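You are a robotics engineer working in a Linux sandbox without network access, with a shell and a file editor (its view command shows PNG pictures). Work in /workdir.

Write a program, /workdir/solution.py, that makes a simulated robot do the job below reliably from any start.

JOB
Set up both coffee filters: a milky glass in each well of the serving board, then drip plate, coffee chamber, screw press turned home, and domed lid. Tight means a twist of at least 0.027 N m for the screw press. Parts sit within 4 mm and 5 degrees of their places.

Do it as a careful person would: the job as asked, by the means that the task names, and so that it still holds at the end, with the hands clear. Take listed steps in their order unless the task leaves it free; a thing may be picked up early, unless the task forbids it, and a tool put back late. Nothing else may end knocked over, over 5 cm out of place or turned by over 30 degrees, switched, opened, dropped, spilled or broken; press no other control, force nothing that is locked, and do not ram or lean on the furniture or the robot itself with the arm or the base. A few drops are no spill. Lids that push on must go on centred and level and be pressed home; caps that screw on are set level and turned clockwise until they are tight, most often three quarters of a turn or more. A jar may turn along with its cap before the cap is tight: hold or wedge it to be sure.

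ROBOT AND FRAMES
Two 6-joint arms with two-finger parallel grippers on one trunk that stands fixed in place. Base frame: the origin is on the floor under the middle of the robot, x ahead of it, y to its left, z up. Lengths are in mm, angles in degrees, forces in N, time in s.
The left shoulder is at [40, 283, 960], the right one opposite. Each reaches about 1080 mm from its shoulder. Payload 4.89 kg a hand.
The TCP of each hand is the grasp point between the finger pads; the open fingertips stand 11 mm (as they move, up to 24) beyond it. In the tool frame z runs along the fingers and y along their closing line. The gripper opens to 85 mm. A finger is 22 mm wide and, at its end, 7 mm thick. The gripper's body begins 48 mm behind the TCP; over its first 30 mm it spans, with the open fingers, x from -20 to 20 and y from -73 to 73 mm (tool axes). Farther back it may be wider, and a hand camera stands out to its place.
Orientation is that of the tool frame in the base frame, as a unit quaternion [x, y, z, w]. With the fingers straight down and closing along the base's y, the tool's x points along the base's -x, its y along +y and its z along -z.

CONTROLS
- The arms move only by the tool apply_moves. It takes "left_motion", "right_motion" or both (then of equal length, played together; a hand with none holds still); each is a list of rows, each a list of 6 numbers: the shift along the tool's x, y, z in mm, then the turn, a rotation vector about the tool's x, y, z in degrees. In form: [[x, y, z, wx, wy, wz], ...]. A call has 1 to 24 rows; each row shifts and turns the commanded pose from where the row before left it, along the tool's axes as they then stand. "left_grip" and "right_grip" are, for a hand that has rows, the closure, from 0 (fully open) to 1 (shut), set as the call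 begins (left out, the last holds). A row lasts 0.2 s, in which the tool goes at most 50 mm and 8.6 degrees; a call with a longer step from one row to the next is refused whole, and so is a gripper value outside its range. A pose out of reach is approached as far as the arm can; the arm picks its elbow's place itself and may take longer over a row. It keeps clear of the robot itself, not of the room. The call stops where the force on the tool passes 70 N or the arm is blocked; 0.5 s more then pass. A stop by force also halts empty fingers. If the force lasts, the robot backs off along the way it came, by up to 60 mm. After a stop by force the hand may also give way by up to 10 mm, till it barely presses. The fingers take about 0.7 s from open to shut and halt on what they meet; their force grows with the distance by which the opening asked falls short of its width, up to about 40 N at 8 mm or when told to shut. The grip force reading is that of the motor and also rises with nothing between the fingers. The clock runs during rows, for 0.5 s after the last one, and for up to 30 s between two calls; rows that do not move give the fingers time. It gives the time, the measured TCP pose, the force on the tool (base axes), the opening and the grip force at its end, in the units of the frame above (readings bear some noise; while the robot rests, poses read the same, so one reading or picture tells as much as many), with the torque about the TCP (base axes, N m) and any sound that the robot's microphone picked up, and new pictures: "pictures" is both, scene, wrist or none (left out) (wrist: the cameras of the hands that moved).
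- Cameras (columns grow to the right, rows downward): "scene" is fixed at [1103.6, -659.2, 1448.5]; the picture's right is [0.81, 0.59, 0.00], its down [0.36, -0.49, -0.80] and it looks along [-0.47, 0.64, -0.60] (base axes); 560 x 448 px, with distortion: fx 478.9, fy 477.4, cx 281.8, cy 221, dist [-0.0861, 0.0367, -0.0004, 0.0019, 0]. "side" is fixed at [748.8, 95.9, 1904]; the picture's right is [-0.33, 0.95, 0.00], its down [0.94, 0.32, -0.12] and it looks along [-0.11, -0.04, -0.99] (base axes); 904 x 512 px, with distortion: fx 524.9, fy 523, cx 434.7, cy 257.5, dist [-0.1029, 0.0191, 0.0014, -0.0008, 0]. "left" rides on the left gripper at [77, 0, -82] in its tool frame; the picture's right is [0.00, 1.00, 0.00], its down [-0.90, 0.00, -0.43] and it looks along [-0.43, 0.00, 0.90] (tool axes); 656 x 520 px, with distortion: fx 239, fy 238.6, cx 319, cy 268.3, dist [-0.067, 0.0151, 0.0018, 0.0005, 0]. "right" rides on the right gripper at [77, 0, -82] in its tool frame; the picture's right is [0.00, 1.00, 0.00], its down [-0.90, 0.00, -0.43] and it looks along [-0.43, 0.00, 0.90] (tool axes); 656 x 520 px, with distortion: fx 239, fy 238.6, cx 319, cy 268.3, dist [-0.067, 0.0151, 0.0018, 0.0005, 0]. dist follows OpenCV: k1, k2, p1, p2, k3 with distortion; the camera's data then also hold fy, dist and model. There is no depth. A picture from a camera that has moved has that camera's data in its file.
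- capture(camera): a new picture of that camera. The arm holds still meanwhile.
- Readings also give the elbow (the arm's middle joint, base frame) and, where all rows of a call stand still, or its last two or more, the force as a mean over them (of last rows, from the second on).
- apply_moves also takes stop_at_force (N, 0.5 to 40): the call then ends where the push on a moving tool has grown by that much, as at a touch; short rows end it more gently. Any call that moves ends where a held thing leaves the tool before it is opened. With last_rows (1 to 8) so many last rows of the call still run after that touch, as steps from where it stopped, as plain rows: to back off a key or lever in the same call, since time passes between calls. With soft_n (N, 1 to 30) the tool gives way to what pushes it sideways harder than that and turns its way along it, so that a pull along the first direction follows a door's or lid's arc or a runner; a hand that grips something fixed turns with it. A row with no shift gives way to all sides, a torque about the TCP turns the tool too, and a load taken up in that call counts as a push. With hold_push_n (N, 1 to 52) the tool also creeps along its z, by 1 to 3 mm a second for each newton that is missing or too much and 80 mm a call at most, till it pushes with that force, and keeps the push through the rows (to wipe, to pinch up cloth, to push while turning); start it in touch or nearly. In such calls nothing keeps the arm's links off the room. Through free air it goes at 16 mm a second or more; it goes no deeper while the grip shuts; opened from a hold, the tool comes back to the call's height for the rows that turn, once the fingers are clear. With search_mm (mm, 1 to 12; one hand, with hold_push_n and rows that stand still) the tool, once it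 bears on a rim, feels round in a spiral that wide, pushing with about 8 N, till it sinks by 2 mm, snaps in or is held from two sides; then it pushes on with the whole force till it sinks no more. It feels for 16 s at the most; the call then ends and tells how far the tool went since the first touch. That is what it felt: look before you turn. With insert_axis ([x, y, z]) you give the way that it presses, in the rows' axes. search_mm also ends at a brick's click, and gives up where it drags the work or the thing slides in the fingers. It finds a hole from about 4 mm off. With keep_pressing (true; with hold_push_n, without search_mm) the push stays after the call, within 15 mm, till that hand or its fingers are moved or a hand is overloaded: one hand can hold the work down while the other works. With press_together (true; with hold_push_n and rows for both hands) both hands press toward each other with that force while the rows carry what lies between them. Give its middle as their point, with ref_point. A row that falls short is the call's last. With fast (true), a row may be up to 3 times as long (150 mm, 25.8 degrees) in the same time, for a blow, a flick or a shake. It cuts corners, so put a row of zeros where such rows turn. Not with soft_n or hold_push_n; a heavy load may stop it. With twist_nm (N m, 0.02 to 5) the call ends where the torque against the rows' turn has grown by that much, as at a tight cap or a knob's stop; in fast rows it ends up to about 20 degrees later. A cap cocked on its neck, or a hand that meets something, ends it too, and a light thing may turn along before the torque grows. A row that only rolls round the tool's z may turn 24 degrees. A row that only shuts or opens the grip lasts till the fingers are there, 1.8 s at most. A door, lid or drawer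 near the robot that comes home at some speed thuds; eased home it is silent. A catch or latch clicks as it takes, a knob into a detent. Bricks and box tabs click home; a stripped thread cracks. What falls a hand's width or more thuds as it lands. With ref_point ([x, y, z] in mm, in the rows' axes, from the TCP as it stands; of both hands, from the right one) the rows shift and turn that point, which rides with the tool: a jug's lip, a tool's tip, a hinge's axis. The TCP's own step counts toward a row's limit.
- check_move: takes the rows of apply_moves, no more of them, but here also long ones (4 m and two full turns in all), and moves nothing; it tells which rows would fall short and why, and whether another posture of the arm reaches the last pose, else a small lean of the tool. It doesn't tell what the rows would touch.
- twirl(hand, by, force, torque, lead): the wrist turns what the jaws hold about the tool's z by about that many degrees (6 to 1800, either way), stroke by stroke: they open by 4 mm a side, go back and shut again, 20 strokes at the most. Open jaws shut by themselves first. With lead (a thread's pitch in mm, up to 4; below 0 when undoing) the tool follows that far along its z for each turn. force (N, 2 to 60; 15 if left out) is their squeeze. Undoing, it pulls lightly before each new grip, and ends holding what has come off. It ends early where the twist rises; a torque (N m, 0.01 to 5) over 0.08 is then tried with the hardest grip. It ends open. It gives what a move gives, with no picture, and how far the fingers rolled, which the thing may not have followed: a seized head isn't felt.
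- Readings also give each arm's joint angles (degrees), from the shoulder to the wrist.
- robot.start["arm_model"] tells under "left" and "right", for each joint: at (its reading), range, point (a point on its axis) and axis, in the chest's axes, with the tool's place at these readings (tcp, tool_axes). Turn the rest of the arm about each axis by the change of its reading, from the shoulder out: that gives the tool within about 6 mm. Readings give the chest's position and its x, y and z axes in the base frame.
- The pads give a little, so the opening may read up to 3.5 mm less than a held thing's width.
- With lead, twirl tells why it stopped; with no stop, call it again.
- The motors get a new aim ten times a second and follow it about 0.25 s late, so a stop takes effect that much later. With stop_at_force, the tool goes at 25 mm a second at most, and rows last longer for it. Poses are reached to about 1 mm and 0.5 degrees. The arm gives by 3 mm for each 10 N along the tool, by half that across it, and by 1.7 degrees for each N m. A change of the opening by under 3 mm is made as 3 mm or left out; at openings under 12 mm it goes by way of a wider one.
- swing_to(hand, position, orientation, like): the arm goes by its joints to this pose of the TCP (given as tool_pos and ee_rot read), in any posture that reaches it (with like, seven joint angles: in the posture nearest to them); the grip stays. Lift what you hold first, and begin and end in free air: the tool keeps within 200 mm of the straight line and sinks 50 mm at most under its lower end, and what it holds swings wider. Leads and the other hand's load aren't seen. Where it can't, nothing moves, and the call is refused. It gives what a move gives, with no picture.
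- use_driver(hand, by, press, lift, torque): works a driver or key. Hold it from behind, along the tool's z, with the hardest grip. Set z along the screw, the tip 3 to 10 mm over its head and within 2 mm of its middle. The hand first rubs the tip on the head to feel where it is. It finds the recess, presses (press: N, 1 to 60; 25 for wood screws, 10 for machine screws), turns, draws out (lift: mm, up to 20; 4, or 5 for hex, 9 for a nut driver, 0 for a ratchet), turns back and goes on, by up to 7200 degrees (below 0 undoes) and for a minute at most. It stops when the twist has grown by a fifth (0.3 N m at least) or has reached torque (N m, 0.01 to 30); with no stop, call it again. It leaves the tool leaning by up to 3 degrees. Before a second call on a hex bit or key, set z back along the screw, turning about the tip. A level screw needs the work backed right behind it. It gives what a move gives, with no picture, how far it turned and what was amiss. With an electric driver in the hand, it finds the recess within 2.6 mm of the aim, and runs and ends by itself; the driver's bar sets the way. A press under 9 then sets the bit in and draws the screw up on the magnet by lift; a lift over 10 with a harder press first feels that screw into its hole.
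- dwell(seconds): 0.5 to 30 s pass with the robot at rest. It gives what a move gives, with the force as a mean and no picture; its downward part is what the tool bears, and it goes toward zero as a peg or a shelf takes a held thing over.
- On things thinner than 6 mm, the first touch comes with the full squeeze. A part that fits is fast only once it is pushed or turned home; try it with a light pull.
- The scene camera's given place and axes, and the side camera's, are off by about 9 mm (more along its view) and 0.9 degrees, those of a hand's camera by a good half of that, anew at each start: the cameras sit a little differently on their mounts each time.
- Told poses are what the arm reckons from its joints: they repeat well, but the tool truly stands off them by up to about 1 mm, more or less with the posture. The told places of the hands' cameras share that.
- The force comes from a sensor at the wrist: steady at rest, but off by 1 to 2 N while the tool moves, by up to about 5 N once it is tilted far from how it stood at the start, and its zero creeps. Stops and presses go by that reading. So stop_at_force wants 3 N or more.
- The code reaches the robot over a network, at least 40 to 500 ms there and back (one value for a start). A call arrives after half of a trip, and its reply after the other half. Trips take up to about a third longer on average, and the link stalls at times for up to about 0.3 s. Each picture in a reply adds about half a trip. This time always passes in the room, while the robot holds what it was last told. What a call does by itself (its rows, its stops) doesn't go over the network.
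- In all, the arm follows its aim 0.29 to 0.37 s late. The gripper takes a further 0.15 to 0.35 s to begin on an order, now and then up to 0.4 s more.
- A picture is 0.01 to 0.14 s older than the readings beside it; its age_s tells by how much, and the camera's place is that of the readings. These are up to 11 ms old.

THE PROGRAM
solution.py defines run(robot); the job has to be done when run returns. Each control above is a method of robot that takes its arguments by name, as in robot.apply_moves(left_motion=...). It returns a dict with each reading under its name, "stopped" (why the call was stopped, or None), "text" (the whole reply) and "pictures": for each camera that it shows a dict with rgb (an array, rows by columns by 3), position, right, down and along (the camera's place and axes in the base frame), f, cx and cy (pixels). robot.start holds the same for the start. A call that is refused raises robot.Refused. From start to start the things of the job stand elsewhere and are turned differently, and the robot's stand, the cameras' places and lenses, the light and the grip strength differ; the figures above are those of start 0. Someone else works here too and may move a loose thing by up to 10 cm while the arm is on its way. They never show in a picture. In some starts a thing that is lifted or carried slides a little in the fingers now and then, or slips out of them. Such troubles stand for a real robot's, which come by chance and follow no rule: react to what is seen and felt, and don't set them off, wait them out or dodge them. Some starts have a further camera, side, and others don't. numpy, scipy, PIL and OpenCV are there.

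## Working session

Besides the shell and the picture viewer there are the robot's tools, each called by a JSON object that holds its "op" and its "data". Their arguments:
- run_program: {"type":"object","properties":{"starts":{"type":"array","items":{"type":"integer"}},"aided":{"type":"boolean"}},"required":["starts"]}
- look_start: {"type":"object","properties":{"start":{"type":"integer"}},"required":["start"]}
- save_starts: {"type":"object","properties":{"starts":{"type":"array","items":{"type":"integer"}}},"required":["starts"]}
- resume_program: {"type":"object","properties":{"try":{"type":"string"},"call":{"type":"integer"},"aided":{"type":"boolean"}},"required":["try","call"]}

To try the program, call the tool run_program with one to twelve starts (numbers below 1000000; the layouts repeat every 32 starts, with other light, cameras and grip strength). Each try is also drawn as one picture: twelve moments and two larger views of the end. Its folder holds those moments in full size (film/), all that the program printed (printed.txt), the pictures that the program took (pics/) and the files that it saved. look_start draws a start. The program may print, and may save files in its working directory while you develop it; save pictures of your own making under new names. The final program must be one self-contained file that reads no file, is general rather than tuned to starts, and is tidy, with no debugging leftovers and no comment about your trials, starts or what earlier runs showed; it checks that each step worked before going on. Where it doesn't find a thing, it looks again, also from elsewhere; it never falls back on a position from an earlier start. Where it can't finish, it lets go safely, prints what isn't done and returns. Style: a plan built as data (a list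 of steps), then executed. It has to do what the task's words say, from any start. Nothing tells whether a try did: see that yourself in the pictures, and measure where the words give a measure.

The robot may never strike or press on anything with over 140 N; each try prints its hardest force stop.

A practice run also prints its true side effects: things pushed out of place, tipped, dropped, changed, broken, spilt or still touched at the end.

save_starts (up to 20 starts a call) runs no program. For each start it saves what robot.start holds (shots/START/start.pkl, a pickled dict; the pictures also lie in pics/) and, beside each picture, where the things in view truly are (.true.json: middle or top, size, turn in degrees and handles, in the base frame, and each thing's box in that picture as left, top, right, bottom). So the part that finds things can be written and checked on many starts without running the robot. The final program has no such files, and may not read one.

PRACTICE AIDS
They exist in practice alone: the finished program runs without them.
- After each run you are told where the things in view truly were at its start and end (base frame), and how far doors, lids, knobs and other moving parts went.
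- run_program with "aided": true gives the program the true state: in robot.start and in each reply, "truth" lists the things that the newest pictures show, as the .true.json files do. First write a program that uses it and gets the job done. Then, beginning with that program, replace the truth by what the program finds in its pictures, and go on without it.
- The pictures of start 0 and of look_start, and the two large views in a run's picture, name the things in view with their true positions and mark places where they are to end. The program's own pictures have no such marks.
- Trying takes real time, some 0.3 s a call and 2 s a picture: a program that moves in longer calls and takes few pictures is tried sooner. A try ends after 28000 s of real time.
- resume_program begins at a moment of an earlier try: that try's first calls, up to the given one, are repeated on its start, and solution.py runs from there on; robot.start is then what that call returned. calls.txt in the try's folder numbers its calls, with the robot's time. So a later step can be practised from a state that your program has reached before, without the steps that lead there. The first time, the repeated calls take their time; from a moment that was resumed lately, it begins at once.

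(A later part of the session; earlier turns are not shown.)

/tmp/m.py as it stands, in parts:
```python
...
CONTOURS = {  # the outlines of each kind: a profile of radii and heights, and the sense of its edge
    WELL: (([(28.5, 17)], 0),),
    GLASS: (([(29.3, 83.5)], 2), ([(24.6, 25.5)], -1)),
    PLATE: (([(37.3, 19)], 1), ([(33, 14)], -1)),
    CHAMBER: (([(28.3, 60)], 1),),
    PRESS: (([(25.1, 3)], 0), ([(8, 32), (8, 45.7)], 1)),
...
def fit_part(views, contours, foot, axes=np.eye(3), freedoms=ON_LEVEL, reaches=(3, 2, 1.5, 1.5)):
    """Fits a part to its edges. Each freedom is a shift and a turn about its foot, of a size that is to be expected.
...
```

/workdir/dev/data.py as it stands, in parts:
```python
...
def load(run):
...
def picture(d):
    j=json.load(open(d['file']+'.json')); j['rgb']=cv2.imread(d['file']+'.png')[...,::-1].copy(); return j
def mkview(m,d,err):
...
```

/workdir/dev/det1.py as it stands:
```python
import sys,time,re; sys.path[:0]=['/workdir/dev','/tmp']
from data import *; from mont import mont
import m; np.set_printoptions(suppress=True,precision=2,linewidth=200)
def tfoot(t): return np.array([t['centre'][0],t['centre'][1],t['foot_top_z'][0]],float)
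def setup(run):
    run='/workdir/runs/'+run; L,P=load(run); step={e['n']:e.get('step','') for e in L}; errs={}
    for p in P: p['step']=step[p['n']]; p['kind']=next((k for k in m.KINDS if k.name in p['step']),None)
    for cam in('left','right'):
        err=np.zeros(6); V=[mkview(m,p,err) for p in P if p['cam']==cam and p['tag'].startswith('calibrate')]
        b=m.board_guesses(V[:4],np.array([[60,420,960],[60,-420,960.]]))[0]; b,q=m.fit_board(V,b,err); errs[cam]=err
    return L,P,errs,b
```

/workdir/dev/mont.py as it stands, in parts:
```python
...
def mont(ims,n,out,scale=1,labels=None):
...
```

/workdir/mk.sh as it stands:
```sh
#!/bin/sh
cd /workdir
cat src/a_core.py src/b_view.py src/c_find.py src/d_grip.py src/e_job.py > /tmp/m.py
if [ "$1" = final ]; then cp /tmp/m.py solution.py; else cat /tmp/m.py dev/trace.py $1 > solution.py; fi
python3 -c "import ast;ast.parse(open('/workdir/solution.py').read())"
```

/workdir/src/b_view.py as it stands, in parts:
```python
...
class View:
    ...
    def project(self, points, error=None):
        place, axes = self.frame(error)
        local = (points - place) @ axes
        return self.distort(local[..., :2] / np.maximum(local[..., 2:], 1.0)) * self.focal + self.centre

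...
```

```bash
cd /workdir; cat dev/data.py dev/mont.py; ls -la --time-style=full-iso runs/016_start5/pics | tail -8 | cut -c20-120; grep -n "lid\|inspect" runs/016_start7/trace.txt | head -70 | cut -c1-190
```

```text
import pickle,json,cv2,numpy as np,glob,os
def load(run):
    L=pickle.load(open(f'{run}/log.pkl','rb')); out=[]
    files={c:sorted(glob.glob(f'{run}/pics/*_{c}.png'),key=lambda f:int(os.path.basename(f).split('_')[0])) for c in('left','right','scene','side')}
    last=L[0]['reply']
    for i,e in enumerate(L):
        if 'left_tool_pos' in e['reply']: last=e['reply']
        for cam in e['pics']:
            if not files[cam]: continue
            f=files[cam].pop(0)[:-4]
            out.append(dict(n=e['n'],tag=e['tag'],cam=cam,file=f,truth=e['reply'].get('truth'),reply=last))
    return L,out
def picture(d):
    j=json.load(open(d['file']+'.json')); j['rgb']=cv2.imread(d['file']+'.png')[...,::-1].copy(); return j
def mkview(m,d,err):
    from scipy.spatial.transform import Rotation
    v=m.View(picture(d),err)
    if d['cam'] in('left','right'):
        r=d['reply']; c=d['cam']
        a=np.radians(25.5); N=np.array([[0,1,0],[-np.cos(a),0,-np.sin(a)],[-np.sin(a),0,np.cos(a)]]).T
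        A=v.told_axes@N.T; v.hand=v.told_place-A@[76.9,0,-81.1],A
        v.cover(m.hand_balls(r[c+'_grip_width']))
    v.d=d
    return v
def draw(v,pts,col,im=None,sc=1):
    if im is None: im=cv2.resize((v.rgb*(0.5+0.5*v.clear[...,None])).astype(np.uint8),None,fx=sc,fy=sc,interpolation=cv2.INTER_CUBIC)
    for p in v.project(pts):
        if abs(p).max()<3000: cv2.circle(im,(int(((p[0]+.5)*sc-.5)*16),int(((p[1]+.5)*sc-.5)*16)),12,col,-1,cv2.LINE_AA,4)
    return im
import cv2,numpy as np
def mont(ims,n,out,scale=1,labels=None):
    ims=[np.ascontiguousarray(i if i.ndim==3 else np.dstack([i]*3)).astype(np.uint8) for i in ims]
    if scale!=1: ims=[cv2.resize(i,None,fx=scale,fy=scale,interpolation=cv2.INTER_CUBIC if scale>1 else cv2.INTER_AREA) for i in ims]
    if labels:
        for i,l in zip(ims,labels): cv2.putText(i,str(l),(3,14),0,0.45,(255,255,0),1)
    H=max(i.shape[0] for i in ims);W=max(i.shape[1] for i in ims)
    ims=[np.pad(i,((0,H-i.shape[0]),(0,W-i.shape[1]),(0,0))) for i in ims]
    while len(ims)%n: ims.append(np.zeros_like(ims[0]))
    cv2.imwrite(out,np.vstack([np.hstack(ims[k:k+n]) for k in range(0,len(ims),n)])[...,::-1])
agent    272 1970-01-01 00:00:00.000000000 +0000 089_right.json
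agent 458838 1970-01-01 00:00:00.000000000 +0000 089_right.png
agent    270 1970-01-01 00:00:00.000000000 +0000 090_right.json
agent 431676 1970-01-01 00:00:00.000000000 +0000 090_right.png
agent    272 1970-01-01 00:00:00.000000000 +0000 091_right.json
agent 412965 1970-01-01 00:00:00.000000000 +0000 091_right.png
agent    271 1970-01-01 00:00:00.000000000 +0000 093_right.json
agent 458951 1970-01-01 00:00:00.000000000 +0000 093_right.png
17: 19    69s    part domed lid [ 679.1 -187.3  799.4]
18: 19    69s    part domed lid [693.4 175.4 799.4]
167:248   642s == set the domed lid of filter 1
168:249   645s    again domed lid [ 679.7 -186.7  799.4] moved [0.6 0.6] err [ 1.7  0.3 -0.1] tilt 0
169:250   648s    again domed lid [ 679.6 -186.5  799.4] moved [-0.1  0.3] err [ 1.6  0.5 -0.1] tilt 0
170:251   651s    again domed lid [ 679.6 -186.6  799.4] moved [-0.  -0.2] err [ 1.6  0.4 -0.1] tilt 0
173:253   657s    support domed lid 0.60 true [-0.1  0.5  0.3] 0
175:254   660s    support domed lid 0.60 true [-0.2 -0.3  0.2] 0
177:260   671s    again domed lid [ 806.8 -118.1  948.4] moved [0. 0.] err [ 1.8 -0.1 -1.1] tilt 0
178:260   671s   sits domed lid True off [0.2 0.1] tilt 1.01 true [ 805.  -118.   949.5] 0
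180:260   671s == set the domed lid of filter 2
181:262   679s    again domed lid [692.6 174.6 799.4] moved [-0.8 -0.8] err [ 0.6 -1.4 -0.1] tilt 0
182:263   682s    again domed lid [692.6 174.9 799.4] moved [-0.   0.3] err [ 0.6 -1.1 -0.1] tilt 0
183:264   684s    again domed lid [692.4 174.7 799.4] moved [-0.2 -0.2] err [ 0.4 -1.3 -0.1] tilt 0
186:266   691s    support domed lid 0.61 true [-0.3 -0.1  0.9] 0
188:267   694s    support domed lid 0.58 true [-0.6  0.1  1.1] 0
190:273   705s    again domed lid [806.1  -3.5 948.4] moved [0.2 0.2] err [ 0.1 -1.5 -1.1] tilt 0
191:273   705s   sits domed lid True off [ 0.6 -0.2] tilt 0.50 true [806.   -2.  949.5] 0
193:273   705s == inspect filter 1
194:275   713s    again domed lid None [ 806.8 -118.1  948.4] err [-0.2  6.9 -4.1] tilt 7
195:276   716s    again domed lid None [ 806.8 -118.1  948.4] err [-0.2  6.9 -4.1] tilt 7
196:277   721s    again domed lid [ 808.5 -122.9  948.4] moved [ 1.7 -4.8] err [ 1.5  2.1 -4.1] tilt 7
197:278   724s    again domed lid [ 809.8 -125.4  948.4] moved [ 1.3 -2.5] err [ 2.8 -0.4 -4.1] tilt 7
198:279   726s    again domed lid [ 810.1 -125.2  948.4] moved [0.3 0.2] err [ 3.1 -0.2 -4.1] tilt 7
199:280   728s    again domed lid None [ 810.1 -125.2  948.4] err [ 3.1 -0.2 -4.1] tilt 7
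201:282   732s    again domed lid [ 810.  -125.4  948.4] moved [-0.2 -0.2] err [ 3.  -0.4 -4.1] tilt 7
202:283   734s    again domed lid [ 810.2 -125.2  948.4] moved [0.3 0.1] err [ 3.2 -0.2 -4.1] tilt 7
203:284   737s    again domed lid None [ 810.2 -125.2  948.4] err [ 3.2 -0.2 -4.1] tilt 7
205:286   740s    again domed lid [ 810.  -125.3  948.4] moved [-0.3 -0. ] err [ 3.  -0.3 -4.1] tilt 7
206:287   742s    again domed lid [ 810.1 -125.4  948.4] moved [ 0.1 -0.1] err [ 3.1 -0.4 -4.1] tilt 7
207:288   745s    again domed lid None [ 810.1 -125.4  948.4] err [ 3.1 -0.4 -4.1] tilt 7
209:290   748s    again domed lid [ 809.8 -125.4  948.4] moved [-0.3 -0. ] err [ 2.8 -0.4 -4.1] tilt 7
210:291   750s    again domed lid [ 810.  -125.3  948.4] moved [0.3 0.1] err [ 3.  -0.3 -4.1] tilt 7
211:292   753s    again domed lid None [ 810.  -125.3  948.4] err [ 3.  -0.3 -4.1] tilt 7
213:294   756s    again domed lid [ 809.8 -125.6  948.4] moved [-0.3 -0.3] err [ 2.8 -0.6 -4.1] tilt 7
214:295   758s    again domed lid [ 809.9 -125.2  948.4] moved [0.1 0.3] err [ 2.9 -0.2 -4.1] tilt 7
215:296   761s    again domed lid None [ 809.9 -125.2  948.4] err [ 2.9 -0.2 -4.1] tilt 7
217:298   764s    again domed lid [ 810.1 -125.5  948.4] moved [ 0.2 -0.3] err [ 3.1 -0.5 -4.1] tilt 7
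218:299   766s    again domed lid [ 809.9 -125.3  948.4] moved [-0.2  0.2] err [ 2.9 -0.3 -4.1] tilt 7
219:300   769s    again domed lid None [ 809.9 -125.3  948.4] err [ 2.9 -0.3 -4.1] tilt 7
```

```bash
cd /workdir; cat > /tmp/q1.py <<'E'
import pickle,numpy as np,sys
np.set_printoptions(suppress=True,precision=1,linewidth=200)
from scipy.spatial.transform import Rotation as Ro
L=pickle.load(open('runs/016_start7/log.pkl','rb'))
for e in L:
    if 256<=e['n']<=277:
        r=e['reply']; 
        if 'left_tool_pos' not in r: continue
        sd='left' if 'left_motion' in e['args'] else 'right'
        A=Ro.from_quat(r[sd+'_ee_rot']).as_matrix()
        yaw=np.degrees(np.arctan2(-A[0,1],A[1,1])); lean=np.degrees(np.arctan2(-A[2,0],-A[2,2]))
        lids=[(np.array(t['centre']),t['tilt']) for t in (r.get('truth') or []) if t['name']=='domed lid' and t['centre'][2]>900]
        print(e['n'],e['tag'][-40:],sd,len(e['args'][sd+'_motion']),r[sd+'_tool_pos'],'%.0f %.0f'%(yaw,lean),r[sd+'_grip_width'],r[sd+'_contact_force'],lids if e['pics'] else '')
E
python3 /tmp/q1.py
```

```text
256 set_part/carry_to/put/lower right 8 [806.3, -119.0, 999.3] 12 0 16.8 [-0.6, -0.8, 1.4] 
257 set_part/carry_to/put/lower right 6 [805.9, -118.6, 999.3] 12 0 16.8 [-0.4, 0.1, 2.2] 
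258 set_part/carry_to/release/grip right 1 [805.6, -118.7, 999.2] 12 0 36.4 [-0.6, -0.4, 0.6] 
259 set_part/carry_to/release/withdraw right 4 [805.4, -118.7, 1025.0] 12 0 36.4 [-0.3, -0.6, -0.1] 
260 set_part/carry_to/release/withdraw right 3 [805.2, -119.2, 1040.1] 12 0 85.2 [-0.6, -0.1, -0.1] [(array([ 805., -118.,  968.]), 0)]
261 rt/carry_to/pick/reach_for/make_way/park right 13 [428.7, -378.7, 1126.2] 0 0 85.2 [0.0, -0.4, 0.5] 
262 t_part/carry_to/pick/reach_for/look_from left 13 [692.3, 175.8, 936.8] -10 5 40.0 [-0.4, 0.7, 0.1] [(array([ 805., -118.,  968.]), 0)]
263 set_part/carry_to/pick/reach_for left 7 [691.4, 174.9, 876.4] -10 5 40.0 [-0.3, 0.2, 0.3] [(array([ 805., -118.,  968.]), 0)]
264 set_part/carry_to/pick/reach_for left 8 [691.4, 174.8, 850.8] -9 5 40.0 [-0.4, 0.5, 0.5] [(array([ 805., -118.,  968.]), 0)]
265 set_part/carry_to/pick/grip left 1 [691.4, 174.8, 850.9] -9 5 16.8 [-0.6, 0.5, 0.5] [(array([ 805., -118.,  968.]), 0)]
266 t_part/carry_to/put/sight_seat/look_from left 15 [852.8, 39.0, 1041.5] -21 5 16.8 [-0.5, 0.7, -0.5] [(array([ 854.,   40., 1009.]), 0), (array([ 805., -118.,  968.]), 0)]
267 set_part/carry_to/put/lower/look_from left 7 [804.6, -3.0, 1017.8] -21 5 16.8 [-0.2, 0.2, 0.0] [(array([806.,  -2., 985.]), 0), (array([ 805., -118.,  968.]), 0)]
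268 set_part/carry_to/put/lower left 2 [804.3, -3.1, 1009.9] -21 5 16.8 [-0.3, 0.3, -0.1] 
269 set_part/carry_to/put/lower left 8 [804.2, -3.1, 1000.1] -21 5 16.8 [0.0, 0.3, 0.9] 
270 set_part/carry_to/put/lower left 6 [804.7, -3.5, 1000.0] -21 5 16.8 [0.1, 0.4, 1.6] 
271 set_part/carry_to/release/grip left 1 [804.8, -3.2, 999.6] -21 5 36.4 [0.0, 0.2, 0.0] 
272 set_part/carry_to/release/withdraw left 4 [804.8, -3.5, 1025.6] -21 5 36.4 [-0.2, 0.7, -0.5] 
273 set_part/carry_to/release/withdraw left 3 [804.9, -3.6, 1040.8] -21 5 85.2 [-0.3, 0.1, -0.5] [(array([806.,  -2., 968.]), 0), (array([ 807., -125.,  971.]), 7)]
274 inspect/make_way/park left 15 [429.4, 376.8, 1126.6] -0 0 85.2 [0.2, 0.1, 0.1] 
275 inspect/look_at/look_from right 15 [824.1, -112.1, 1058.8] 13 10 85.2 [-0.8, -0.4, 0.6] [(array([806.,  -2., 968.]), 0), (array([ 807., -125.,  971.]), 7)]
276 inspect/look_at/look_from right 10 [818.4, -102.1, 1058.2] 52 10 85.2 [-0.1, -0.3, 0.2] [(array([806.,  -2., 968.]), 0), (array([ 807., -125.,  971.]), 7)]
277 inspect/look_at/look_from right 15 [823.1, -128.4, 1059.3] -27 10 85.2 [-0.9, -0.4, 0.0] [(array([806.,  -2., 968.]), 0), (array([ 807., -125.,  971.]), 7)]
```

```bash
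cd /workdir; cat > /tmp/q2.py <<'E'
import sys; sys.path[:0]=['dev']
from data import *; from mont import mont
L,P=load('runs/016_start7')
for p in P:
    if p['n'] in(260,267,273,275):
        print(p['n'],p['file'])
        for t in p['truth']:
            if abs(t['centre'][0]-805)<30 and abs(t['centre'][1]+60)<100: print('   ',{k:v for k,v in t.items() if k not in('box','handles')})
ims=[picture(p)['rgb'] for p in P if p['n'] in(260,267,273,275)]
mont(ims,2,'v/a.png',1,[260,267,273,275])
for e in L:
    if 267<=e['n']<=273: print(e['n'],e['reply']['t'],e['reply']['stopped'],{k:v for k,v in e['args'].items() if 'motion' not in k})
E
python3 /tmp/q2.py | cut -c1-260; ls runs/016_start7/film
```

```text
260 runs/016_start7/pics/302_right
    {'name': 'milky glass', 'centre': [805.0, -2.0, 850.0], 'size': [62.0, 62.0, 85.0], 'yaw': 155.0, 'tilt': 0, 'foot_top_z': [808.0, 893.0]}
    {'name': 'drip plate', 'centre': [804.0, -2.0, 896.0], 'size': [79.0, 79.0, 19.0], 'yaw': -114.0, 'tilt': 0, 'foot_top_z': [887.0, 906.0]}
    {'name': 'coffee chamber', 'centre': [805.0, -2.0, 925.0], 'size': [60.0, 60.0, 60.0], 'yaw': -26.0, 'tilt': 0, 'foot_top_z': [895.0, 955.0]}
    {'name': 'milky glass', 'centre': [805.0, -118.0, 850.0], 'size': [62.0, 62.0, 85.0], 'yaw': 90.0, 'tilt': 0, 'foot_top_z': [808.0, 893.0]}
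    {'name': 'drip plate', 'centre': [805.0, -117.0, 896.0], 'size': [79.0, 79.0, 19.0], 'yaw': -175.0, 'tilt': 0, 'foot_top_z': [887.0, 906.0]}
    {'name': 'coffee chamber', 'centre': [805.0, -118.0, 925.0], 'size': [60.0, 60.0, 60.0], 'yaw': 147.0, 'tilt': 0, 'foot_top_z': [895.0, 955.0]}
    {'name': 'domed lid', 'centre': [805.0, -118.0, 968.0], 'size': [68.0, 68.0, 37.0], 'yaw': 1.0, 'tilt': 0, 'foot_top_z': [949.0, 986.0]}
    {'name': 'screw press', 'centre': [805.0, -2.0, 940.0], 'size': [50.0, 50.0, 47.0], 'yaw': -121.0, 'tilt': 0, 'foot_top_z': [917.0, 964.0]}
    {'name': 'screw press', 'centre': [805.0, -118.0, 940.0], 'size': [50.0, 50.0, 47.0], 'yaw': 150.0, 'tilt': 0, 'foot_top_z': [917.0, 964.0]}
    {'name': 'serving board', 'centre': [805.0, -60.0, 809.0], 'size': [210.0, 94.0, 18.0], 'yaw': -90.0, 'tilt': 0, 'foot_top_z': [800.0, 818.0]}
267 runs/016_start7/pics/310_left
    {'name': 'milky glass', 'centre': [805.0, -2.0, 850.0], 'size': [62.0, 62.0, 85.0], 'yaw': 155.0, 'tilt': 0, 'foot_top_z': [808.0, 893.0]}
    {'name': 'drip plate', 'centre': [804.0, -2.0, 896.0], 'size': [79.0, 79.0, 19.0], 'yaw': -114.0, 'tilt': 0, 'foot_top_z': [887.0, 906.0]}
    {'name': 'coffee chamber', 'centre': [805.0, -2.0, 925.0], 'size': [60.0, 60.0, 60.0], 'yaw': -26.0, 'tilt': 0, 'foot_top_z': [895.0, 955.0]}
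    {'name': 'domed lid', 'centre': [806.0, -2.0, 985.0], 'size': [68.0, 68.0, 37.0], 'yaw': 170.0, 'tilt': 0, 'foot_top_z': [967.0, 1004.0]}
    {'name': 'milky glass', 'centre': [805.0, -118.0, 850.0], 'size': [62.0, 62.0, 85.0], 'yaw': 90.0, 'tilt': 0, 'foot_top_z': [808.0, 893.0]}
    {'name': 'drip plate', 'centre': [805.0, -117.0, 896.0], 'size': [79.0, 79.0, 19.0], 'yaw': -175.0, 'tilt': 0, 'foot_top_z': [887.0, 906.0]}
    {'name': 'coffee chamber', 'centre': [805.0, -118.0, 925.0], 'size': [60.0, 60.0, 60.0], 'yaw': 147.0, 'tilt': 0, 'foot_top_z': [895.0, 955.0]}
    {'name': 'domed lid', 'centre': [805.0, -118.0, 968.0], 'size': [68.0, 68.0, 37.0], 'yaw': 1.0, 'tilt': 0, 'foot_top_z': [949.0, 986.0]}
    {'name': 'screw press', 'centre': [805.0, -2.0, 940.0], 'size': [50.0, 50.0, 47.0], 'yaw': -121.0, 'tilt': 0, 'foot_top_z': [917.0, 964.0]}
    {'name': 'screw press', 'centre': [805.0, -118.0, 940.0], 'size': [50.0, 50.0, 47.0], 'yaw': 150.0, 'tilt': 0, 'foot_top_z': [917.0, 964.0]}
    {'name': 'serving board', 'centre': [805.0, -60.0, 809.0], 'size': [210.0, 94.0, 18.0], 'yaw': -90.0, 'tilt': 0, 'foot_top_z': [800.0, 818.0]}
273 runs/016_start7/pics/316_left
    {'name': 'milky glass', 'centre': [805.0, -2.0, 850.0], 'size': [62.0, 62.0, 85.0], 'yaw': 155.0, 'tilt': 0, 'foot_top_z': [808.0, 893.0]}
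    {'name': 'drip plate', 'centre': [804.0, -2.0, 896.0], 'size': [79.0, 79.0, 19.0], 'yaw': -114.0, 'tilt': 0, 'foot_top_z': [887.0, 906.0]}
    {'name': 'coffee chamber', 'centre': [805.0, -2.0, 925.0], 'size': [60.0, 60.0, 60.0], 'yaw': -26.0, 'tilt': 0, 'foot_top_z': [895.0, 955.0]}
    {'name': 'domed lid', 'centre': [806.0, -2.0, 968.0], 'size': [68.0, 68.0, 37.0], 'yaw': 170.0, 'tilt': 0, 'foot_top_z': [949.0, 986.0]}
    {'name': 'milky glass', 'centre': [805.0, -118.0, 850.0], 'size': [62.0, 62.0, 85.0], 'yaw': 90.0, 'tilt': 0, 'foot_top_z': [808.0, 893.0]}
    {'name': 'drip plate', 'centre': [805.0, -117.0, 896.0], 'size': [79.0, 79.0, 19.0], 'yaw': -175.0, 'tilt': 0, 'foot_top_z': [887.0, 906.0]}
    {'name': 'coffee chamber', 'centre': [806.0, -118.0, 925.0], 'size': [60.0, 60.0, 60.0], 'yaw': 144.0, 'tilt': 0, 'foot_top_z': [895.0, 955.0]}
    {'name': 'domed lid', 'centre': [807.0, -125.0, 971.0], 'size': [68.0, 68.0, 37.0], 'yaw': -9.0, 'tilt': 7, 'foot_top_z': [947.0, 994.0]}
    {'name': 'screw press', 'centre': [805.0, -2.0, 940.0], 'size': [50.0, 50.0, 47.0], 'yaw': -120.0, 'tilt': 0, 'foot_top_z': [917.0, 964.0]}
    {'name': 'screw press', 'centre': [806.0, -118.0, 940.0], 'size': [50.0, 50.0, 47.0], 'yaw': 147.0, 'tilt': 0, 'foot_top_z': [917.0, 964.0]}
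    {'name': 'serving board', 'centre': [805.0, -60.0, 809.0], 'size': [210.0, 94.0, 18.0], 'yaw': -90.0, 'tilt': 0, 'foot_top_z': [800.0, 818.0]}
275 runs/016_start7/pics/318_right
    {'name': 'milky glass', 'centre': [805.0, -2.0, 850.0], 'size': [62.0, 62.0, 85.0], 'yaw': 155.0, 'tilt': 0, 'foot_top_z': [808.0, 893.0]}
    {'name': 'drip plate', 'centre': [804.0, -2.0, 896.0], 'size': [79.0, 79.0, 19.0], 'yaw': -114.0, 'tilt': 0, 'foot_top_z': [887.0, 906.0]}
    {'name': 'coffee chamber', 'centre': [805.0, -2.0, 925.0], 'size': [60.0, 60.0, 60.0], 'yaw': -26.0, 'tilt': 0, 'foot_top_z': [895.0, 955.0]}
    {'name': 'domed lid', 'centre': [806.0, -2.0, 968.0], 'size': [68.0, 68.0, 37.0], 'yaw': 170.0, 'tilt': 0, 'foot_top_z': [949.0, 986.0]}
    {'name': 'milky glass', 'centre': [805.0, -118.0, 850.0], 'size': [62.0, 62.0, 85.0], 'yaw': 90.0, 'tilt': 0, 'foot_top_z': [808.0, 893.0]}
    {'name': 'drip plate', 'centre': [805.0, -117.0, 896.0], 'size': [79.0, 79.0, 19.0], 'yaw': -175.0, 'tilt': 0, 'foot_top_z': [887.0, 906.0]}
    {'name': 'coffee chamber', 'centre': [806.0, -118.0, 925.0], 'size': [60.0, 60.0, 60.0], 'yaw': 144.0, 'tilt': 0, 'foot_top_z': [895.0, 955.0]}
    {'name': 'domed lid', 'centre': [807.0, -125.0, 971.0], 'size': [68.0, 68.0, 37.0], 'yaw': -9.0, 'tilt': 7, 'foot_top_z': [947.0, 994.0]}
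    {'name': 'screw press', 'centre': [805.0, -2.0, 940.0], 'size': [50.0, 50.0, 47.0], 'yaw': -120.0, 'tilt': 0, 'foot_top_z': [917.0, 964.0]}
    {'name': 'screw press', 'centre': [806.0, -118.0, 940.0], 'size': [50.0, 50.0, 47.0], 'yaw': 147.0, 'tilt': 0, 'foot_top_z': [917.0, 964.0]}
    {'name': 'serving board', 'centre': [805.0, -60.0, 809.0], 'size': [210.0, 94.0, 18.0], 'yaw': -90.0, 'tilt': 0, 'foot_top_z': [800.0, 818.0]}
267 693.8 None {'pictures': 'wrist'}
268 695.3 None {}
269 697.7 stopped in row 7 (left hand): the force on the tool changed by as much as was asked; the commanded pose now lies on the row's line, as far along as the tool got {'stop_at_force': 4}
270 699.6 stopped in row 5 (left hand): the force on the tool changed by as much as was asked; the commanded pose now lies on the row's line, as far along as the tool got {'stop_at_force': 12}
271 701.3 None {'left_grip': 0.5705882352941176}
272 703.0 None {}
273 705.2 None {'left_grip': 0.0, 'pictures': 'wrist'}
00_0s.png
01_30s.png
02_64s.png
03_119s.png
04_149s.png
05_185s.png
06_254s.png
07_317s.png
08_398s.png
09_523s.png
10_645s.png
11_774s.png
```

View /workdir/v/a.png

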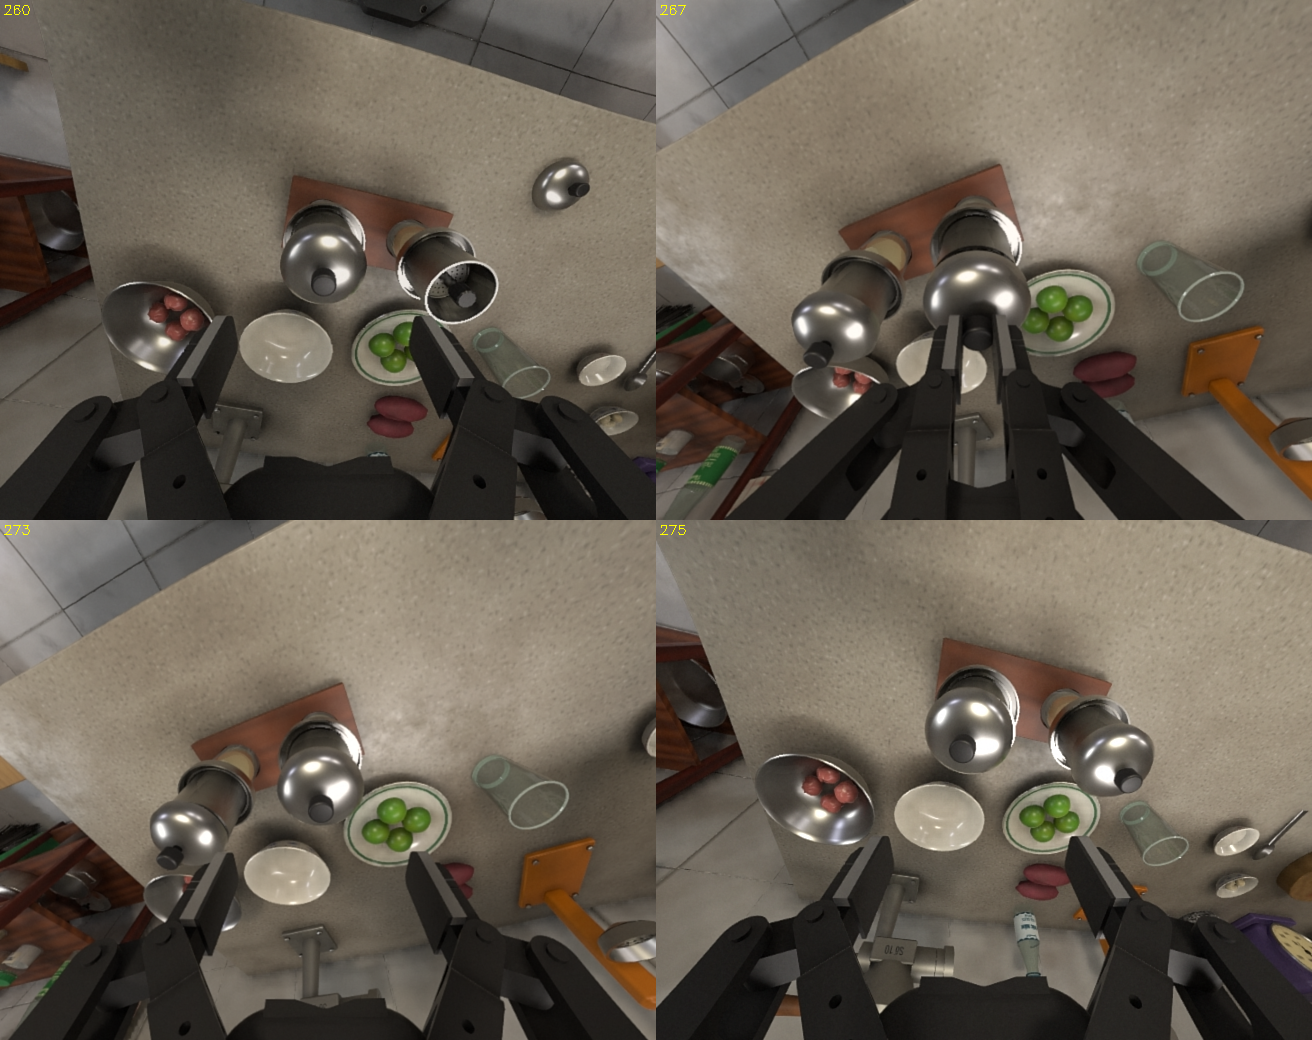

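```bash
cd /workdir; cat > /tmp/mkreplay.py <<'E'
import pickle,sys
L=pickle.load(open('runs/016_start7/log.pkl','rb'))
calls=[e['args'] for e in L if 268<=e['n']<=273]
open('solution.py','w').write('CALLS=%r\n'%calls+'''
def show(r,l):
    print(l,r.get('t'),r.get('left_tool_pos'),r.get('left_contact_force'),r.get('stopped') and 'stop',[(t['name'][:6],t['centre'],t['yaw'],t['tilt']) for t in r.get('truth') or [] if t['name'] in('domed lid','coffee chamber') and t['centre'][1]<-60])
def run(robot):
    show(robot.start,'start')
    for i,k in enumerate(CALLS):
        k=dict(k,pictures='wrist'); show(robot.apply_moves(**k),268+i)
''')
E
python3 /tmp/mkreplay.py; sed -n 265,275p runs/016_start7/calls.txt
```

```text
265 686.5 s apply_moves
266 690.6 s apply_moves
267 693.8 s apply_moves
268 695.3 s apply_moves
269 697.7 s apply_moves
270 699.6 s apply_moves
271 701.3 s apply_moves
272 703.0 s apply_moves
273 705.2 s apply_moves
274 709.4 s apply_moves
275 713.4 s apply_moves
```

{"op": "resume_program", "data": {"try": "016_start7", "call": 267, "aided": true}}

```text
start 7: the program ran to its end; ended at 704 s after 6 calls; force stops 0; side effects: none; picture: runs/017_start7/film.png
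truly, at the start (base frame, mm): milky glass middle [804.0, 128.0, 842.0], turned 165.0 degrees; drip plate middle [850.0, 297.0, 809.0], turned -66.0 degrees; coffee chamber middle [722.0, 322.0, 830.0], turned 11.0 degrees; domed lid middle [692.0, 176.0, 818.0], turned -179.0 degrees; milky glass middle [827.0, -230.0, 842.0], turned 84.0 degrees; drip plate middle [816.0, -346.0, 809.0], turned -98.0 degrees; coffee chamber middle [695.0, -387.0, 830.0], turned -141.0 degrees; domed lid middle [678.0, -187.0, 818.0], turned 7.0 degrees; screw press middle [710.0, 39.0, 823.0], turned -104.0 degrees; screw press middle [668.0, -59.0, 823.0], turned -126.0 degrees; serving board middle [805.0, -60.0, 809.0], turned -90.0 degrees
truly, at the end (base frame, mm): milky glass middle [805.0, -2.0, 850.0], turned 155.0 degrees; drip plate middle [804.0, -2.0, 896.0], turned -114.0 degrees; coffee chamber middle [805.0, -2.0, 925.0], turned -26.0 degrees; domed lid middle [806.0, -2.0, 968.0], turned 170.0 degrees; milky glass middle [805.0, -118.0, 850.0], turned 90.0 degrees; drip plate middle [805.0, -117.0, 896.0], turned -175.0 degrees; coffee chamber middle [805.0, -118.0, 925.0], turned 147.0 degrees; domed lid middle [805.0, -118.0, 968.0], turned 1.0 degrees; screw press middle [805.0, -2.0, 940.0], turned -120.0 degrees; screw press middle [805.0, -118.0, 940.0], turned 150.0 degrees; serving board middle [805.0, -60.0, 809.0], turned -90.0 degrees; lime half middle [959.0, 60.0, 820.0], turned -90.0 degrees; lime half middle [990.0, 27.0, 821.0], turned 0.0 degrees; lime plate middle [990.0, 60.0, 812.0], turned -90.0 degrees; lime half middle [990.0, 92.0, 821.0], turned 180.0 degrees; lime half middle [1021.0, 60.0, 820.0], turned 90.0 degrees
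truly, parts that move: utensil drawer slides from 0 (shut) to 315 (open) mm: 0 at the start, 0 to 0 on the way, 0 at the end; spoon drawer slides from 0 (shut) to 315 (open) mm: 0 at the start, 0 to 0 on the way, 0 at the end
start 693.8 [804.5, -3.0, 1017.9] [-0.2, 0.2, 0.0] None [('coffee', [805.0, -118.0, 925.0], 147.0, 0), ('domed ', [805.0, -118.0, 968.0], 1.0, 0)]
268 694.9 [804.4, -2.9, 1010.1] [-0.5, 0.2, 0.1] None [('coffee', [805.0, -118.0, 925.0], 147.0, 0), ('domed ', [805.0, -118.0, 968.0], 1.0, 0)]
269 697.1 [804.5, -3.0, 1000.1] [0.0, 0.6, 1.1] stop [('coffee', [805.0, -118.0, 925.0], 147.0, 0), ('domed ', [805.0, -118.0, 968.0], 1.0, 0)]
270 698.8 [804.9, -3.3, 1000.0] [0.0, 0.2, 1.6] stop [('coffee', [805.0, -118.0, 925.0], 147.0, 0), ('domed ', [805.0, -118.0, 968.0], 1.0, 0)]
271 700.3 [804.8, -3.3, 999.4] [-0.3, 0.6, 0.0] None [('coffee', [805.0, -118.0, 925.0], 147.0, 0), ('domed ', [805.0, -118.0, 968.0], 1.0, 0)]
272 701.9 [804.4, -3.4, 1025.3] [-0.3, 0.4, -0.6] None [('coffee', [805.0, -118.0, 925.0], 147.0, 0), ('domed ', [805.0, -118.0, 968.0], 1.0, 0)]
273 703.8 [804.8, -3.4, 1040.4] [-0.2, 0.5, -0.3] None [('coffee', [805.0, -118.0, 925.0], 147.0, 0), ('domed ', [805.0, -118.0, 968.0], 1.0, 0)]
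```

```bash
cd /workdir; ./mk.sh; cat > /tmp/q3.py <<'E'
import sys; sys.path[:0]=['/workdir/dev']
from det1 import *
L,P,errs,b=setup('016_start7')
ims=[];lab=[]
for p in P:
    if 275<=p['n']<=284 and p['cam']=='right':
        v=mkview(m,p,errs['right'])
        t=min([t for t in p['truth'] if t['name']=='domed lid'],key=lambda t:t['centre'][1])
        g=np.array([806.8,-118.1,948.4])
        out=[]
        for g in (g,np.array([810,-125.3,948.4])):
            f,ax,s=m.fit_part([v],m.CONTOURS[m.LID],g,freedoms=np.diag([20.,20,5,8,8,0])[:5],reaches=(8,5,3,2,1.5))
            out.append((f,ax[:,2],round(s,2),'knob',f+31*ax[:,2]))
        print(p['n'],p['tag'][-20:],t['centre'],*out[0]); print('                                ',*out[1])
        c=v.project(np.array(t['centre'])[None])[0].astype(int)
        im=v.rgb[max(0,c[1]-100):c[1]+100,max(0,c[0]-100):c[0]+100]; ims.append(im); lab.append(p['n'])
mont(ims,5,'v/a.png',1.3,lab)
E
python3 /tmp/q3.py
```

```text
275 ct/look_at/look_from [807.0, -125.0, 971.0] [ 808.43 -122.52  952.15] [-0.01 -0.11  0.99] 0.98 knob [ 807.98 -126.02  982.95]
                                 [ 808.44 -122.53  952.04] [-0.01 -0.12  0.99] 0.93 knob [ 808.08 -126.17  982.82]
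276 ct/look_at/look_from [807.0, -125.0, 971.0] [ 808.33 -121.63  951.31] [-0.   -0.13  0.99] 0.92 knob [ 808.26 -125.8   982.03]
                                 [ 808.36 -121.69  951.24] [-0.   -0.13  0.99] 0.89 knob [ 808.31 -125.78  981.97]
277 ct/look_at/look_from [807.0, -125.0, 971.0] [ 808.74 -122.63  949.42] [-0.12  0.04  0.99] 0.5 knob [ 804.94 -121.37  980.16]
                                 [ 807.93 -122.24  951.64] [-0.   -0.12  0.99] 0.85 knob [ 807.92 -126.07  982.4 ]
278 /reach_for/look_from [807.0, -125.0, 971.0] [ 808.18 -122.26  951.8 ] [-0.01 -0.12  0.99] 0.9 knob [ 807.92 -125.83  982.6 ]
                                 [ 808.22 -122.25  951.76] [-0.01 -0.12  0.99] 0.9 knob [ 807.96 -125.88  982.54]
279 ry_to/pick/reach_for [807.0, -125.0, 971.0] [ 808.24 -122.27  951.91] [-0.  -0.1  1. ] 0.8 knob [ 808.2  -125.24  982.76]
                                 [ 808.3  -122.22  951.84] [-0.01 -0.11  0.99] 0.9 knob [ 808.14 -125.76  982.64]
280 ry_to/pick/reach_for [807.0, -125.0, 971.0] [ 808.12 -122.14  950.91] [-0.   -0.03  1.  ] 0.53 knob [ 808.1  -123.13  981.9 ]
                                 [ 808.18 -122.09  951.04] [ 0.01 -0.12  0.99] 0.83 knob [ 808.54 -125.67  981.83]
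282 /reach_for/look_from [807.0, -125.0, 971.0] [ 808.28 -122.25  951.92] [-0.01 -0.12  0.99] 0.88 knob [ 807.91 -125.82  982.71]
                                 [ 808.24 -122.28  951.98] [-0.01 -0.12  0.99] 0.9 knob [ 807.92 -125.86  982.77]
283 ry_to/pick/reach_for [807.0, -125.0, 971.0] [ 808.52 -122.22  951.56] [-0.   -0.11  0.99] 0.93 knob [ 808.39 -125.77  982.36]
                                 [ 808.53 -122.24  951.52] [-0.   -0.12  0.99] 0.93 knob [ 808.44 -125.83  982.31]
284 ry_to/pick/reach_for [807.0, -125.0, 971.0] [ 806.54 -122.02  953.28] [0.02 0.04 1.  ] 0.49 knob [ 807.27 -120.91  984.25]
                                 [ 808.37 -122.28  951.25] [ 0.01 -0.11  0.99] 0.79 knob [ 808.8  -125.82  982.05]
```

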